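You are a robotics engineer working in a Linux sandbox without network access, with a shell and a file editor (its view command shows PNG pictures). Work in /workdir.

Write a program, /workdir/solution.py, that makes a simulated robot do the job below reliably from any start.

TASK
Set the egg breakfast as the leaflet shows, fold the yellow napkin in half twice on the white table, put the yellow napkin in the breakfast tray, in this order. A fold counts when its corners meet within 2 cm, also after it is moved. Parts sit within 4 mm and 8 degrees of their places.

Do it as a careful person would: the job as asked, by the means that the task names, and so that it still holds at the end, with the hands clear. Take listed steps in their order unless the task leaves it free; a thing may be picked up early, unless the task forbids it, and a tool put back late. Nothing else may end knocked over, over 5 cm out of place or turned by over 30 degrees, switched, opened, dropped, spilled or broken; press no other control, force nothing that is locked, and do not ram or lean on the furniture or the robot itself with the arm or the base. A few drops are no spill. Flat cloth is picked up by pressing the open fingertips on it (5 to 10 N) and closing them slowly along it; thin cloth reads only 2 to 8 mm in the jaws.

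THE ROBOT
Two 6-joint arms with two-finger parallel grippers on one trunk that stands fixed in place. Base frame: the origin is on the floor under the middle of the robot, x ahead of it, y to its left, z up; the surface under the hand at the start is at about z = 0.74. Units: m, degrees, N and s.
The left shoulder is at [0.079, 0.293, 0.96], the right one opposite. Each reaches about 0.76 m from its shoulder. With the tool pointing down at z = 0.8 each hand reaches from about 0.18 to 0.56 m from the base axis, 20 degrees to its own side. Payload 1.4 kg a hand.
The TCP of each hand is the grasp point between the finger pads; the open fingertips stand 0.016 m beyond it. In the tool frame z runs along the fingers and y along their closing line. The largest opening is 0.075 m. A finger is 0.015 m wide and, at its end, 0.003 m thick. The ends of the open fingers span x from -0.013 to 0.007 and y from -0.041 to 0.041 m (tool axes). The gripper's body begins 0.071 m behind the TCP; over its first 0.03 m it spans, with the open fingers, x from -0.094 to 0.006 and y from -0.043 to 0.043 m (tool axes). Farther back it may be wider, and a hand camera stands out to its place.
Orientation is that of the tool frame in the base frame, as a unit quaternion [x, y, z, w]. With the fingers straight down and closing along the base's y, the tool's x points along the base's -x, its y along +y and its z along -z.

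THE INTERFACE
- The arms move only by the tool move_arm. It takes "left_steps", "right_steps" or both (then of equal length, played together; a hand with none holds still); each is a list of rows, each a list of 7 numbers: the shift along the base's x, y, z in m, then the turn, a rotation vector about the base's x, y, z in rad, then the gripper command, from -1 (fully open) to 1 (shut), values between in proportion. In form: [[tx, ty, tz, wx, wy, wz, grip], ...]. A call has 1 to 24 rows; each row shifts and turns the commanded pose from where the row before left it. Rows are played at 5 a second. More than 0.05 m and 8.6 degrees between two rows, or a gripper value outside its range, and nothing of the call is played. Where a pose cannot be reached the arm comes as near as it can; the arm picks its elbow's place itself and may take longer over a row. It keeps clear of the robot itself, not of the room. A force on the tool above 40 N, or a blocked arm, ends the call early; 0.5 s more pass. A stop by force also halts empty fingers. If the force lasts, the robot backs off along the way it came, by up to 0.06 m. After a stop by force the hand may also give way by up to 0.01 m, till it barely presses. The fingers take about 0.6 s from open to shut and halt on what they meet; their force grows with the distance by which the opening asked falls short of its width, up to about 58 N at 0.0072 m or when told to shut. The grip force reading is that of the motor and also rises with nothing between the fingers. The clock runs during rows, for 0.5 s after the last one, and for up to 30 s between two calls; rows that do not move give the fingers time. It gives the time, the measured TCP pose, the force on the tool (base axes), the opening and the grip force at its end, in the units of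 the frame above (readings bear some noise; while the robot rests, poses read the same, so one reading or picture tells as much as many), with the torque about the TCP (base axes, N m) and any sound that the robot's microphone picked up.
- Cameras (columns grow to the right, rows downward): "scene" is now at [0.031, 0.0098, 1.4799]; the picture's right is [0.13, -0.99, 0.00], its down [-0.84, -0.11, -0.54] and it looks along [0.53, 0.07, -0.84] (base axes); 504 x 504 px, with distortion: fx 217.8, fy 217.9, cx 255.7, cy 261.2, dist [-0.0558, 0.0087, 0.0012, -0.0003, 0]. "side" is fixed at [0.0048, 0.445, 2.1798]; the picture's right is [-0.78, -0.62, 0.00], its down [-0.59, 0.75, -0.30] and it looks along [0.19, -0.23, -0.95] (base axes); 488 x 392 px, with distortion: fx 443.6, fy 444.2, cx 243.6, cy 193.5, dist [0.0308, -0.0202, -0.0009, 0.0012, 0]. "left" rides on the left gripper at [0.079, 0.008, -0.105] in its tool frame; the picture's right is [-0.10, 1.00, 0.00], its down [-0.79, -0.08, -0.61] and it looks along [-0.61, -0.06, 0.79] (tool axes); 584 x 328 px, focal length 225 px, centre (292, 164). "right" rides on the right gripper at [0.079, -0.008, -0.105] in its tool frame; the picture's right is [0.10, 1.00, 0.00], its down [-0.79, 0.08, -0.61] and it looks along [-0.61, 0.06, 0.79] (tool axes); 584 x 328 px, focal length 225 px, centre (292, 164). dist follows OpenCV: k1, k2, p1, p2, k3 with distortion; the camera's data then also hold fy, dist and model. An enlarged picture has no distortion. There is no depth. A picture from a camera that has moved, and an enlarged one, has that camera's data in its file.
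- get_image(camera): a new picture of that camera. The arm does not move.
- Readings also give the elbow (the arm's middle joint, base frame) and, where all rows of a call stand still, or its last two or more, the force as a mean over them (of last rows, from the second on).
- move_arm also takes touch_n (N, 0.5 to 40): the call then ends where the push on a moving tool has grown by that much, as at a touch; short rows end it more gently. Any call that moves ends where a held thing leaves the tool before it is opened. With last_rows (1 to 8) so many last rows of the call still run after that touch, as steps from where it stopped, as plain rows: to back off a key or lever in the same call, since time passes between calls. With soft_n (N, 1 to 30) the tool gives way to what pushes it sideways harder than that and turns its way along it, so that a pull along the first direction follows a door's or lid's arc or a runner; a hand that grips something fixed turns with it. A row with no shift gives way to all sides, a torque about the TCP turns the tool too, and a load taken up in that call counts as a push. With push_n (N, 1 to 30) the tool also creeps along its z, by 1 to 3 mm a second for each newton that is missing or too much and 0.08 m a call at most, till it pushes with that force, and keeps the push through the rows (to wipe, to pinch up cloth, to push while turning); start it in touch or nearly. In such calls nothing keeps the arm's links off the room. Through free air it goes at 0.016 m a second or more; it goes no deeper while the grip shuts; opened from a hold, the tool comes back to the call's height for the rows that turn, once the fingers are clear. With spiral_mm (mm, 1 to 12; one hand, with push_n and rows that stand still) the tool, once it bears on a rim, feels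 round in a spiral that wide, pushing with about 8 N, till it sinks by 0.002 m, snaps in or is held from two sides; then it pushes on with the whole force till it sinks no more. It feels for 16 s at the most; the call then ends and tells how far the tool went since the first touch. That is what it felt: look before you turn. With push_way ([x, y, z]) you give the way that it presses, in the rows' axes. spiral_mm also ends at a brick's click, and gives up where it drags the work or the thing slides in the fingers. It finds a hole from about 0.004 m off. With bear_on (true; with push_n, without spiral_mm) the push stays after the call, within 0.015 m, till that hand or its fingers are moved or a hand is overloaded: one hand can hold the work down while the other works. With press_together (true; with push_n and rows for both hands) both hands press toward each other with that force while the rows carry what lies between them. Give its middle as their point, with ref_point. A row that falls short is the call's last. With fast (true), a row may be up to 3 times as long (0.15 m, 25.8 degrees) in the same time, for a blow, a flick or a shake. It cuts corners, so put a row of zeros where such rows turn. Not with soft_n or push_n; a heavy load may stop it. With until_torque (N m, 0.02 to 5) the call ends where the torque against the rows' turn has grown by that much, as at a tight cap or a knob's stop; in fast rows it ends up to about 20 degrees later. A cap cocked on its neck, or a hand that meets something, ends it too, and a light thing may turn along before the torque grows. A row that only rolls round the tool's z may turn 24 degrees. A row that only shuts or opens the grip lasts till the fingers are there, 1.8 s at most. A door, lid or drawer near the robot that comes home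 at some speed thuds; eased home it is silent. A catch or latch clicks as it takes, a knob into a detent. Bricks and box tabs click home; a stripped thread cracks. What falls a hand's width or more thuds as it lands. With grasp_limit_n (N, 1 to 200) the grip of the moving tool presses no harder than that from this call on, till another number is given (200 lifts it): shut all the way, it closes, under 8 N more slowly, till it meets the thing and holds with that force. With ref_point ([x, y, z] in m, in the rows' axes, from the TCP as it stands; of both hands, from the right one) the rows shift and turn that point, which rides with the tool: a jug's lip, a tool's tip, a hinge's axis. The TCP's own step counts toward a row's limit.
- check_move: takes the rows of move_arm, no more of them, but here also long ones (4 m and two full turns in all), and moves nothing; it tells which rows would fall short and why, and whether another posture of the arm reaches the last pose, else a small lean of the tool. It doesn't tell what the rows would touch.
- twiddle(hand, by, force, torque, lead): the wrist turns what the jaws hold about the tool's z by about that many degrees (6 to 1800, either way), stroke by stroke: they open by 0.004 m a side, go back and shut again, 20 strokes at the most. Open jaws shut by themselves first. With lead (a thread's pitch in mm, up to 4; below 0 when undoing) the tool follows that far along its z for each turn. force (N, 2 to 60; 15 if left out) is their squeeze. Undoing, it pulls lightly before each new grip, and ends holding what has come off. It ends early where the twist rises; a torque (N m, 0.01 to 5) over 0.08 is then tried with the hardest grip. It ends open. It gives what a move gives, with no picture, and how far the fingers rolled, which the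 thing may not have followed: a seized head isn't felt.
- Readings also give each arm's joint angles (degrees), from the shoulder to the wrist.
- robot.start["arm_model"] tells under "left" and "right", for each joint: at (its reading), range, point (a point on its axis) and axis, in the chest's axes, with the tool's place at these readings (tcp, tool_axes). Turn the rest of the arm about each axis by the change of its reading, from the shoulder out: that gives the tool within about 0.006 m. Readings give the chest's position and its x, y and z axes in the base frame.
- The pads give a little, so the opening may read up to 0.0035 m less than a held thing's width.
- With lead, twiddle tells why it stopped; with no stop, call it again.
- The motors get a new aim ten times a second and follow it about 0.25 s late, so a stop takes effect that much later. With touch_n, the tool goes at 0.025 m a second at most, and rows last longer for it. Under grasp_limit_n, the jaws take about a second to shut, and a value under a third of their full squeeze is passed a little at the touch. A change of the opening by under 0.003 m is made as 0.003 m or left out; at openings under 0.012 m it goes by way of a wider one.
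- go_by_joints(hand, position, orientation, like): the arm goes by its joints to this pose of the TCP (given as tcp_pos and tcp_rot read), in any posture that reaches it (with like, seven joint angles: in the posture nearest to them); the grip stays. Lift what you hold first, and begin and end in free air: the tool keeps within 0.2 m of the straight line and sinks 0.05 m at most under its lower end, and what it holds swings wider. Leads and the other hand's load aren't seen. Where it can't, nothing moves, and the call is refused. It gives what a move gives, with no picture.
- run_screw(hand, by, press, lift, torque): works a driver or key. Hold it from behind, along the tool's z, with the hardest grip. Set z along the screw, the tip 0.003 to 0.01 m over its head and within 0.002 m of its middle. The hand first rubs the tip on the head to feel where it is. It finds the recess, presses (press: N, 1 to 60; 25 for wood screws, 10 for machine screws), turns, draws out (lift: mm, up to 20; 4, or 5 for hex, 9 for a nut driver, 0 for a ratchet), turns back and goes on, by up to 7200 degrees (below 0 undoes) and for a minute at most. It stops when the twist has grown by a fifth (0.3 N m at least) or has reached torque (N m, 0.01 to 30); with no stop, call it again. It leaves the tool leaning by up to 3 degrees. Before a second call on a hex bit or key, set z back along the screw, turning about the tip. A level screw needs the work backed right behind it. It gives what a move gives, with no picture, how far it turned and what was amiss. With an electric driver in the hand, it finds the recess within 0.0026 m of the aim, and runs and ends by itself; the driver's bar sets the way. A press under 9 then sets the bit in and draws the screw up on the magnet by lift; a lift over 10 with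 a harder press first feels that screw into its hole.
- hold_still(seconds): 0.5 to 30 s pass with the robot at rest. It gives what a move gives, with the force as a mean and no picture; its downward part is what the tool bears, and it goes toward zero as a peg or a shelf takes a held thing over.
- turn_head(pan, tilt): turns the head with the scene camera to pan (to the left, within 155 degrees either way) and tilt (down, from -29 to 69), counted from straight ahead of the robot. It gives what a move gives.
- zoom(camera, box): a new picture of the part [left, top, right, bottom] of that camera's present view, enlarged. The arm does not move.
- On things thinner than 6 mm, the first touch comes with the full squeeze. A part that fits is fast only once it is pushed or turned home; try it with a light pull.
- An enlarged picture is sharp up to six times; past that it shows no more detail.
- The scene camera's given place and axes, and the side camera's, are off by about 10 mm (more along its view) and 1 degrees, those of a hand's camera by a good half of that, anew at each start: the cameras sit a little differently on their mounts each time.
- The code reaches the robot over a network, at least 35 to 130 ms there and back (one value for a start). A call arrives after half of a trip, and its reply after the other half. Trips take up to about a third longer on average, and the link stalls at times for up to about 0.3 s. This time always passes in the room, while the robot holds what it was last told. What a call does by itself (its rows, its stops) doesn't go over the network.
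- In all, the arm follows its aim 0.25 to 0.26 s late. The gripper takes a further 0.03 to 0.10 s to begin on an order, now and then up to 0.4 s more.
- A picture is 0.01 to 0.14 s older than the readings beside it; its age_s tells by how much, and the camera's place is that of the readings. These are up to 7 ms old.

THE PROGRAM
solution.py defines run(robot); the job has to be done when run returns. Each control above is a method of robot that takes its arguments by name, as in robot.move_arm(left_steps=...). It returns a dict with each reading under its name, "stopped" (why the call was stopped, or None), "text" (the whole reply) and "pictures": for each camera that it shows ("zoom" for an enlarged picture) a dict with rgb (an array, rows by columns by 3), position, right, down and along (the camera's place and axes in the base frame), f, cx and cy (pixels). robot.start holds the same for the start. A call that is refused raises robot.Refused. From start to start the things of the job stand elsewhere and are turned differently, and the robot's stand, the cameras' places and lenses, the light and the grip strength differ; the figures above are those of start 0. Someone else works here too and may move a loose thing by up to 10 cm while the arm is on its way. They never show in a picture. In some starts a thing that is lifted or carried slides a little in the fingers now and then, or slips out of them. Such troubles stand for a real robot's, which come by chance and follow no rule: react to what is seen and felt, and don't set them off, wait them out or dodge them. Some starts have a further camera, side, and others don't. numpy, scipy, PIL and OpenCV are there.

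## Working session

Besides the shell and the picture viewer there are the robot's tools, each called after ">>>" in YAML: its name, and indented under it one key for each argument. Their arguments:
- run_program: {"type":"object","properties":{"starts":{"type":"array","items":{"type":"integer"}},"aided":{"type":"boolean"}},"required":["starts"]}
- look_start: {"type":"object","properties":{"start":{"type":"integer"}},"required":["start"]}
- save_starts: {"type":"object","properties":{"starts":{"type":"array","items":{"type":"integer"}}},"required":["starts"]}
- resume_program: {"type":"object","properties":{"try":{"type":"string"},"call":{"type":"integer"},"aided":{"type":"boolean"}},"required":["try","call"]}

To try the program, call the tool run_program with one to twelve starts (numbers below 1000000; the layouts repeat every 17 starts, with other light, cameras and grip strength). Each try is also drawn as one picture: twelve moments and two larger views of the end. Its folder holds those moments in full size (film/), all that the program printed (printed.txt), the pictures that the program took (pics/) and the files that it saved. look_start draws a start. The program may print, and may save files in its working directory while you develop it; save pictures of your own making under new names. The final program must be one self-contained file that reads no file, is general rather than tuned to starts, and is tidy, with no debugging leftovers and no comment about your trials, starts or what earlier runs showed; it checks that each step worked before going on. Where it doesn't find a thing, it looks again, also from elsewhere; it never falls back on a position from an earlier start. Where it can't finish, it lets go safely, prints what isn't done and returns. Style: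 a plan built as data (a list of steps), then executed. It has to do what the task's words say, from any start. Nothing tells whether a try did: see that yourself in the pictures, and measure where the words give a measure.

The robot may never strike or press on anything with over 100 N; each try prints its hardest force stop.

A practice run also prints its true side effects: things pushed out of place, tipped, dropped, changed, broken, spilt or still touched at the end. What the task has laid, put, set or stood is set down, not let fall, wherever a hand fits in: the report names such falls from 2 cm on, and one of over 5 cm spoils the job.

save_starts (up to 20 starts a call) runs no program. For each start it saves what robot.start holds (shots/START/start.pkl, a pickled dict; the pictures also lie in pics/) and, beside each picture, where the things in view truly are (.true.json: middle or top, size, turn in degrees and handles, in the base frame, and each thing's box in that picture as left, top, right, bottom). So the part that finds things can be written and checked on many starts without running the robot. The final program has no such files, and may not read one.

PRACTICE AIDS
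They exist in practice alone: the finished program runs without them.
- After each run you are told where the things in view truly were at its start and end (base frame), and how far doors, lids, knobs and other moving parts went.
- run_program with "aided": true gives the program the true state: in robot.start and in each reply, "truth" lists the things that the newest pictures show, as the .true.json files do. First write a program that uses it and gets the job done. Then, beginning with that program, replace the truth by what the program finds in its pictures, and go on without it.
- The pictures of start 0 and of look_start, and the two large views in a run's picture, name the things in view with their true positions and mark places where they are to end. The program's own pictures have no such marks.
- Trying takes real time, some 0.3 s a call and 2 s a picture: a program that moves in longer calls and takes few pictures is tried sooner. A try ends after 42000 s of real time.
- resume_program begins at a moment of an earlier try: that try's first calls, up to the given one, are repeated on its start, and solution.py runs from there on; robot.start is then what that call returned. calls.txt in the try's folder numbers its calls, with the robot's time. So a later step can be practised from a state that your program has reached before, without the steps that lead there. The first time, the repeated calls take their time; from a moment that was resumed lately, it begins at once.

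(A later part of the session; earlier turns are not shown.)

```bash
cd /workdir && ls && wc -l src/*.py && cat build.sh
```

```text
build.sh
lab
mont.py
old
pics
runs
shots
solution.py
src
start0
tmp
tmp2
    34 src/dev.py
    25 src/e1.py
    21 src/e10.py
    51 src/e11.py
    38 src/e12.py
    17 src/e13.py
    18 src/e14.py
    19 src/e15.py
    14 src/e16.py
    22 src/e17.py
    53 src/e18.py
    66 src/e19.py
    22 src/e2.py
    68 src/e20.py
    26 src/e21.py
    22 src/e22.py
    31 src/e3.py
    23 src/e4.py
    23 src/e5.py
    22 src/e6.py
    22 src/e7.py
    52 src/e8.py
    34 src/e9.py
    52 src/exp_base.py
    32 src/kin.py
    78 src/off.py
   135 src/p1_math.py
   239 src/p2_vision.py
   250 src/p3_shapes.py
   275 src/p4_robot.py
   101 src/p5_belief.py
    67 src/p6_find.py
   126 src/p7_cell.py
   399 src/p8_parts.py
    78 src/vis0.py
   119 src/x_cloth.py
    88 src/x_cone.py
   106 src/x_f2.py
    56 src/x_f3.py
   105 src/x_face.py
    30 src/x_flap.py
   130 src/x_fold.py
    63 src/x_parts.py
   107 src/x_two.py
  3359 total
#!/bin/bash
cd /workdir
if [ -z "$1" ]; then cat src/p[0-9]*.py > solution.py; else cat src/p[0-9]*.py src/dev.py "$@" > solution.py; fi
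python3 - <<'P'
import ast,collections
t=ast.parse(open('solution.py').read()); n=collections.Counter()
for s in t.body:
    if isinstance(s,(ast.FunctionDef,ast.ClassDef)): n[s.name]+=1
    elif isinstance(s,ast.Assign):
        for x in s.targets:
            for y in ast.walk(x):
                if isinstance(y,ast.Name) and isinstance(y.ctx,ast.Store): n[y.id]+=1
print('duplicates:',[k for k,v in n.items() if v>1])
P
wc -l solution.py
```

```bash
cd /workdir && cat src/p8_parts.py
```

```text
# ---------------------------------------------------------------- setting the parts

class Part(Thing):
    """A thing to be set, with the grip force that it bears and what is known of its pose."""

    def __init__(self, name, shape, squeeze):
        super().__init__(shape, None)
        self.name, self.squeeze = name, squeeze
        self.doubt, self.score, self.seat, self.mistakes = None, 1.0, None, []


class Seat:
    """A place in the tray's frame.

    A part enters it from `rim` above, and `hidden` of its height is then covered.  The part's foot has to be
    wedged into a seat that is `snug`.
    """

    def __init__(self, T, rim, hidden=-1.0, snug=False):
        self.pose, self.rim, self.hidden, self.snug = T, rim, hidden, snug


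def hover(T):
    """The pose from which the hand looks at a thing, and goes straight to its grip at T."""
    return shifted(T, 25 * MM * Z - 35 * MM * T[:3, 2])


def tilts_by(angles, ways=6):
    """Rotation vectors that tip a thing by some angles to all sides, and the one that doesn't."""
    return np.array([0 * X] + [angle * DEG * level(2 * np.pi * k / ways) for angle in angles for k in range(ways)])


class Setter:
    """Finds the parts, and sets them in the tray with the right hand."""

    def __init__(self, cell, parts):
        self.cell, self.body, self.belief, self.arm = cell, cell.body, cell.belief, cell.body.right
        self.parts, self.views = parts, []
        cell.things += parts

    # ---- seeing from afar

    def veil(self, picture, behind=None):
        """Rules out what the parts cover: all of them, or those that are nearer than one and not under it."""
        for part in self.parts:
            if part.pose is not None and part is not behind:
                if behind is None or (norm(part.middle - picture.eye) < norm(behind.middle - picture.eye) and
                                      norm(part.middle[:2] - behind.middle[:2]) > 0.015):
                    picture.block(part.surface, 1.5 * MM * picture.scale(part.middle))

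    def survey(self):
        """Brings the tray's and the loose parts' poses up to date from the scene camera."""
        cell, belief = self.cell, self.belief
        self.withdraw()
        cell.park(*self.body.arms)
        tray = cell.tray_picture(belief.tray)
        self.veil(tray)
        belief.loosen_tray()
        if not belief.see_tray(None, [tray], 8 * MM):
            cell.find_tray()
            tray = cell.tray_picture(belief.tray)
        x, y = belief.tray[:2, 3]
        tray.blocked[:] = 0
        self.views = [tray, belief.look(None, box(x - 0.19, x + 0.2, y - 0.53, y - 0.11, TABLE, TABLE + 0.05))]
        for part in self.parts:
            part.pose = belief.tray @ part.seat.pose if part.seat else None
        self.search(self.views)

    def view_of(self, part):
        """The scene picture that has a part nearest its middle."""
        return min(self.views, key=lambda p: np.abs(p.project(part.middle) / p.size - 0.5).max())

    def search(self, pictures):
        """Looks all over the pictures for the parts that are lost, and takes the clearest finds first."""
        lost = [part for part in self.parts if part.pose is None]
        nearest = self.belief.tray[0, 3] - TRAY.HALF[1] - 0.03
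        finds = [(fit, shape) for shape in {part.shape for part in lost} for picture in pictures
                 for fit in scan(picture, picture.white() if picture is pictures[-1] else self.cell.white, shape, nearest)]
        for fit, shape in sorted(finds, key=lambda find: -find[0].score):
            part = next((part for part in lost if part.shape is shape and part.pose is None), None)
            if part and fit.score > 0.35:
                middle = apply(fit.pose, shape.middle)
                taken = [other.middle for other in self.parts if other.pose is not None] + part.mistakes
                if all(norm(middle - place) > 0.03 for place in taken):
                    part.pose, part.doubt, part.score = fit.pose, None, fit.score

    # ---- seeing from the hand

    def close_up(self, points, margin):
        """An enlarged picture from the hand that holds the points with a margin."""
        return self.belief.look(self.arm, lattice(points[::5], box(*[-margin, margin] * 3)))

    def inspect(self, part):
        """Finds a part that was seen from afar again, in the stance that both cameras bear out."""
        picture, scene, shape, middle = self.close_up(part.surface, 15 * MM), self.view_of(part), part.shape, part.middle
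        self.veil(picture, part)
        guesses = [held_at(middle, T[:3, :3], shape.middle) for T in shape.stances()]
        if not isinstance(shape, Egg):
            guesses = [max(guesses, key=lambda T: -norm(shape.miss(part.pose, T)[1]))]
        afar = [Fit(shape, [scene], T, resting_doubt(shape, T, 5 * MM), 4 * MM, middle) for T in guesses]
        afar = sorted(afar, key=lambda fit: -fit.support)[:4]
        wide = spread(np.array([7, 7, 4]) * MM, 0.5 * DEG)
        near = [seek(picture, shape, fit.pose, fit.covariance + wide, middle, 18 * MM) for fit in afar]
        _, fit = max(zip(afar, near), key=lambda fits: sum(fit.support - fit.strain / 300 for fit in fits))
        if fit.support < 0.4 or fit.count < 25:
            part.mistakes.append(middle)
            raise Trouble(f'the {part.name} is not where it was seen')
        part.pose, part.doubt = fit.pose, fit.covariance

    def follow(self, part, reach):
        """Fits a resting part anew, after the hand has moved."""
        shape = Sunk(part.shape, part.seat.hidden) if part.seat else part.shape
        picture = self.close_up(part.surface, reach + 6 * MM)
        self.veil(picture, part)
        across = unit(np.cross(part.middle - picture.eye, Z))
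        fit = seek(picture, shape, part.pose, part.doubt + spread(reach / 2, 0.4 * DEG), part.middle, reach,
                   (across, unit(np.cross(across, part.middle - picture.eye))))
        if fit.support < 0.3:
            raise Trouble(f'the {part.name} is not where it should be')
        part.pose, part.doubt = fit.pose, fit.covariance

    def on_tray(self, picture):
        """Corrects a picture's pose by the tray in it, and returns that correction."""
        before, blocked = picture.pose, picture.blocked.copy()
        self.veil(picture)
        if not self.belief.see_tray(self.arm, [picture], 6 * MM):
            raise Trouble('the tray is not where it was')
        picture.blocked = blocked
        return picture.pose @ inv(before)

    def seat_view(self, part, seat):
        """A close-up of a part together with its seat's surroundings."""
        floor = box(-0.022, 0.022, -0.022, 0.022) + (self.belief.tray @ seat.pose)[:3, 3] * [1, 1, 0]
        picture = self.close_up(np.vstack([part.surface, floor.repeat(5, 0)]), 12 * MM)
        self.veil(picture, part)
        return picture

    def sight(self, part, seat, hidden=-1.0):
        """Sees how the part lies in the fingers, and where that puts it over the tray."""
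        arm, shape = self.arm, Sunk(part.shape, hidden)
        part.pose = arm.pose @ arm.load.pose
        picture, tool = self.seat_view(part, seat), arm.pose
        T, pad, axis = tool @ arm.load.pose, apply(tool, 9 * MM * Z), tool[:3, 1]
        across = unit(np.cross(axis, pad - picture.eye))
        frame = np.c_[across, axis, np.cross(across, axis)]
        fits = []
        for reach, turn in ((6 * MM, 5 * DEG), (16 * MM, 14 * DEG)):
            doubt = spread([reach / 2, 0.6 * MM, reach / 3], [1 * DEG, turn / 2, 1 * DEG], frame)
            fits.append(seek(picture, shape, T, doubt, pad, reach, frame.T[::2], np.arange(-2, 3)[:, None] * turn * axis))
            if fits[0].support > 0.8 * part.score:
                break
        fit = fits[-1] if fits[-1].support > fits[0].support + 0.1 else fits[0]
        if fit.support < 0.25:
            raise Trouble(f'the {part.name} does not show in the fingers')
        arm.load.pose, part.pose, part.score = inv(tool) @ fit.pose, fit.pose, fit.support
        part.pose = self.on_tray(picture) @ fit.pose

    def check(self, part, seat):
        """Sees how a part that was let go has come to rest in its seat."""
        part.pose, shape = self.belief.tray @ seat.pose, part.shape
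        picture = self.seat_view(part, seat)
        self.on_tray(picture)
        T, pivot, turns = self.belief.tray @ seat.pose, shape.middle, tilts_by([])
        doubt = spread(np.array([3, 3, 2]) * MM, np.array([6, 6, 12]) * DEG)
        if isinstance(shape, Egg) and seat.rim:
            doubt, pivot, turns = spread(0.6 * MM, 10 * DEG), shape.BALL, tilts_by([10, 22])
        elif seat.snug:
            doubt, turns = spread(2 * MM, 5 * DEG), tilts_by([11])
        fit = seek(picture, Sunk(shape, seat.hidden), T, doubt, apply(T, pivot), 3 * np.sqrt(doubt[0, 0]), turns=turns)
        if fit.support < 0.35:
            raise Trouble(f'the {part.name} has not stayed where it was put')
        part.pose, part.doubt, part.seat = fit.pose, fit.covariance, seat

    def sits(self, part, seat):
        if part.seat is not seat:
            return False
        goal = self.belief.tray @ seat.pose
        return norm(part.middle - apply(goal, part.shape.middle)) < 3 * MM and norm(part.shape.miss(part.pose, goal)[1]) < 5.5 * DEG

    # ---- planning

    def opening(self, part):
        return part.shape.width + 14 * MM

    def leaning(self, part, place, angle, back, height):
        """The motion that tips a part at a place towards the robot, sets it back from there and raises it."""
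        way = unit((self.arm.base - place) * [1, 1, 0])
        return nudge(np.r_[height * Z - back * way, angle * np.cross(Z, way)], place + part.shape.r[0] * way)

    def rating(self, part, U, place, seat, bound=np.inf):
        """The cost of the tool's pose U for picking a part at a place, or for putting it in a seat there."""
        arm = self.arm
        poses = [U, hover(U)] + ([self.leaning(part, place, 8 * DEG, 6 * MM, 3 * MM) @ U] if seat and seat.snug else [])
        margin, q = min(map(arm.margin, poses + [shifted(U, 0.03 * Z)])), arm.inverse(U)
        cost = (max(0, 12 * DEG - margin) / (4 * DEG)) ** 2 + (max(0, 22 * MM - arm.slack(U)) / (5 * MM)) ** 2
        cost += (q[4] / (40 * DEG)) ** 2 + (q[5] / (70 * DEG)) ** 2
        if margin < 1.5 * DEG or cost > bound:
            return np.inf
        without = [part] + [other for other in self.parts if other.seat and norm(other.middle[:2] - place[:2]) < 0.015]
        room = min([self.cell.clearance(arm, P, self.opening(part), without, loaded=False)
                    for P in poses + [blend(U, poses[1], 0.3)]] + [arm.guard(P) - 5 * MM for P in poses])
        return cost + (max(0, 9 * MM - room) / (2.5 * MM)) ** 2 if room > -1 * MM else np.inf

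    def reach(self, part, hold, seat=None, T=None):
        """The cost and the best pose of the tool that has this hold on a part: in a seat, or at T."""
        best = np.inf, None
        for turned, cost in part.shape.turns(self.belief.tray @ seat.pose if seat else T, bool(seat)):
            cost += self.rating(part, turned @ hold, turned[:3, 3], seat, best[0] - cost)
            if cost < best[0]:
                best = cost, turned @ hold
        return best

    def ways(self, part, seat=None, T=None):
        """For each hold, what reach gives, with the hold's own cost shared between picking and placing."""
        found = [self.reach(part, hold, seat, T) + (cost,) for hold, cost in part.shape.holds()]
        return [(cost + own / 2, U) for cost, U, own in found]

    def stops(self, part):
        """Places in the tray's bed where a part can be laid for a while."""
        stances = part.shape.stances()
        for spot in lattice([-0.05 * X, 0.05 * X], np.array([-0.05, 0.05])[:, None] * Y) + TRAY.BED:
            for stance in stances[:len(stances) % 12] + stances[len(stances) % 12::len(stances) // 12]:
                yield Seat(shifted(stance, spot), 0)

    def plan(self, part, seat):
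        """The tool's poses for picking and placing a part, and the seat.

        A part that can't be brought to its seat in one grip is first laid in the tray's bed, the right way round.
        """
        def cheapest(picks, places):
            return min(((a[0] + b[0], a[1], b[1]) for a, b in zip(picks, places)), key=lambda way: way[0])

        picks, places = self.ways(part, T=part.pose), self.ways(part, seat)
        best = cheapest(picks, places) + (seat,)
        for stop in self.stops(part) if best[0] > 30 else ():
            later = min(cost if U is None else cost + self.reach(part, hold, T=self.belief.tray @ stop.pose)[0]
                        for (hold, _), (cost, U) in zip(part.shape.holds(), places))
            if later + 10 < best[0]:
                cost, pick, place = cheapest(picks, self.ways(part, stop))
                best = min(best, (cost + later + 10, pick, place, stop), key=lambda way: way[0])
        if best[0] == np.inf:
            raise Trouble(f'there is no way to grip the {part.name}')
        return best[1:]

    # ---- doing

    def pick(self, part, seat):
        """Takes a part, and returns the seat and the tool's pose for placing it."""
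        arm, body, opening = self.arm, self.body, self.opening(part)
        grip, place, stop = self.plan(part, seat)
        for k in range(3):
            above = hover(grip)
            if k and norm(arm.target[:3, 3] - above[:3, 3]) < 0.02 and norm(rotvec(above @ inv(arm.target))) < 25 * DEG:
                break
            self.withdraw()
            self.cell.travel({arm: self.raised(above, 0.03)}, {arm: opening})
            body.move({arm: arm.line(above, 0.09)}, rest=1)
            if part.doubt is None:
                self.inspect(part)
            else:
                self.follow(part, 8 * MM)
            grip, place, stop = self.plan(part, seat)
        spot = apply(inv(grip) @ part.pose, part.shape.waist)
        body.move({arm: arm.line(hover(grip), 0.08) + arm.line(blend(grip, hover(grip), 0.15), 0.07, hover(grip))}, rest=1)
        for k in range(4):
            self.follow(part, 5 * MM)
            grip = held_at(apply(part.pose, part.shape.waist), self.square(part, grip), spot)
            if k == 3 or norm(grip[:3, 3] - arm.pose[:3, 3]) < (1.5 + 0.5 * k) * MM:
                break
            body.adjust(arm, grip)
        held, part.seat, part.score = inv(arm.pose) @ part.pose, None, 0.7
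        body.grip(arm, 0, 2, grasp_limit_n=part.squeeze)
        if not -5 * MM < arm.gap - part.shape.width < 3 * MM:
            raise Trouble(f'the {part.name} is not in the fingers')
        arm.load = Thing(part.shape, shifted(held, -apply(held, part.shape.waist)[1] * Y))
        return stop, place

    def square(self, part, T):
        """The tool's rotation, corrected so that the closing line lies across the part's axis."""
        axis = part.pose[:3, 0 if part.shape is SPOON else 2]
        return rot(between(T[:3, 1], unit(T[:3, 1] - (T[:3, 1] @ axis) * axis))) @ T[:3, :3]

    def raised(self, T, by):
        """A pose that much higher, drawn back as far as it takes to stay in reach."""
        back = unit((self.arm.base - T[:3, 3]) * [1, 1, 0])
        options = [shifted(T, by * Z + step * back) for step in np.arange(0, 0.05, 0.01)]
        return next((U for U in options if self.arm.margin(U) > 2 * DEG), T)

    def withdraw(self):
        """Lifts the hand clear of the things if it is down among them."""
        arm = self.arm
        if arm.target[2, 3] < SAFE - 0.03:
            self.body.move({arm: arm.line(self.raised(arm.target, SAFE - 0.02 - arm.target[2, 3]), 0.1)})

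    def carry(self, part, T):
        """Carries the part to the tool pose T, no higher than it takes to pass all else."""
        arm, routes = self.arm, []
        for height in (0.04, 0.06, 0.085, 0.11):
            lifts = [max(TABLE + height - apply(U, arm.load.surface)[:, 2].min(), least)
                     for U, least in ((arm.target, 0.025), (T, 0))]
            start, end = self.raised(arm.target, lifts[0]), self.raised(T, lifts[1])
            swing = arm.sweep(end, 0.14, start=start)
            room = min(min(self.cell.clearance(arm, U, part.shape.width, [part]), arm.guard(U)) for U in swing)
            routes.append((min(room, 12 * MM), arm.line(start, 0.07) + swing + arm.line(T, 0.08, end)))
            if room > 12 * MM:
                break
        self.body.move({arm: max(routes, key=lambda route: route[0])[1]}, rest=1)

    def seated(self, part, seat):
        """The tool's pose that takes the part from where it was just seen into its seat."""
        shift, turn = part.shape.miss(part.pose, self.belief.tray @ seat.pose)
        return nudge(np.r_[shift, turn], apply(part.pose, part.shape.waist * (part.shape is SPOON))) @ self.arm.pose

    def hold_over(self, part, seat, offset, within):
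        """Brings the part to rest at an offset from its seat, a motion, while the hand's camera watches both."""
        for k in range(6):
            T = offset @ self.seated(part, seat)
            miss = motion(T @ inv(self.arm.pose), part.pose[:3, 3])
            if k and norm(miss[:3] * [1, 1, 0.5]) < within + 0.2 * k * MM and norm(miss[3:]) < 2.5 * DEG:
                break
            self.body.adjust(self.arm, T)
            self.sight(part, seat)

    def wedge(self, part, seat):
        """Dips the leaning part's foot into the ring, draws it against the near wall and rights it there."""
        arm, place = self.arm, (self.belief.tray @ seat.pose)[:3, 3]
        self.hold_over(part, seat, self.leaning(part, place, 8 * DEG, 6 * MM, seat.rim + 5 * MM), 2 * MM)
        home, pull = self.seated(part, seat), 2.2 * unit((arm.base - place) * [1, 1, 0])
        stages = [(4, 8, 6, 2.5, 0 * pull), (3, 8, 0, 2.5, 0 * pull), (2, 8, 0, 2.5, pull), (6, 0, 0, 0, pull), (2, 0, 0, 0, pull - Z)]
        path, pushes, arm.goal = [arm.pose], [0 * pull], arm.q
        for rows, angle, back, height, push in stages:
            T, shares = self.leaning(part, place, angle * DEG, back * MM, height * MM) @ home, np.arange(1, rows + 1) / rows
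            path, pushes = path + [blend(path[-1], T, s) for s in shares], pushes + [pushes[-1] + s * (push - pushes[-1]) for s in shares]
        self.body.move({arm: path[1:]}, pushes=pushes[1:], free=False)

    def lower(self, part, seat):
        """Lowers the part straight into a seat that has room for it."""
        self.hold_over(part, seat, pose((seat.rim + 4 * MM) * Z), (0.7 if seat.rim else 3) * MM)
        self.body.adjust(self.arm, self.seated(part, seat), speed=0.02, free=False)

    def place(self, part, seat, T):
        """Puts the part in its seat, lets go and looks at the result."""
        arm = self.arm
        self.carry(part, shifted(T, (seat.rim + 20 * MM) * Z))
        self.sight(part, seat)
        if self.rating(part, self.seated(part, seat), (self.belief.tray @ seat.pose)[:3, 3], seat) == np.inf:
            _, T = self.reach(part, inv(arm.load.pose), seat)
            if T is None:
                raise Trouble(f'the {part.name} lies badly in the fingers')
            self.carry(part, shifted(T, (seat.rim + 20 * MM) * Z))
            self.sight(part, seat)
        for _ in range(4):
            (self.wedge if seat.snug else self.lower)(part, seat)
            self.sight(part, seat, seat.hidden)
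            if arm.pose[2, 3] - self.seated(part, seat)[2, 3] < 2.8 * MM:
                self.let_go()
                return self.check(part, seat)
            self.body.adjust(arm, shifted(arm.pose, (seat.rim + 4 * MM) * Z), free=False)
            self.sight(part, seat)
        raise Trouble(f'the {part.name} does not go into its place')

    def let_go(self):
        """Eases off the arm, opens the fingers and draws back."""
        arm = self.arm
        arm.goal, arm.way = arm.q, np.zeros(6)
        self.body.move({arm: [arm.pose] * 4}, {arm: np.linspace(arm.gap, arm.gap + 11 * MM, 5)[[0, 1, 2, 4]]}, free=False)
        arm.load, arm.goal = None, arm.q
        up = shifted(arm.pose, 0.012 * Z)
        self.body.move({arm: arm.line(up, 0.04) + arm.line(hover(arm.pose), 0.07, up)}, rest=1, free=False)

    def give_up(self, part):
        """Frees the hand after a trouble: what it still holds is laid in the tray's bed."""
        arm = self.arm
        if arm.load and arm.gap > part.shape.width - 8 * MM:
            options = [self.reach(part, inv(arm.load.pose), stop) for stop in self.stops(part)]
            _, T = min(options, key=lambda option: option[0])
            if T is None:
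                bed = apply(self.belief.tray, TRAY.BED) - arm.pose[:3, 3] * [1, 1, 0]
                T = shifted(arm.pose, bed - apply(arm.pose, arm.load.surface)[:, 2].min() * Z)
            self.carry(part, shifted(T, 10 * MM * Z))
            self.body.adjust(arm, T, speed=0.02, free=False)
        if arm.opening == 0:
            self.let_go()
        part.pose = part.seat = None

    def set(self, part, seat):
        """Brings a part into its seat, whatever way it lies."""
        for _ in range(7):
            try:
                if part.pose is None:
                    self.survey()
                if part.pose is not None:
                    self.place(part, *self.pick(part, seat))
            except Trouble:
                self.give_up(part)
            if self.sits(part, seat):
                return
        raise Trouble(f'the {part.name} is not in its place')
```

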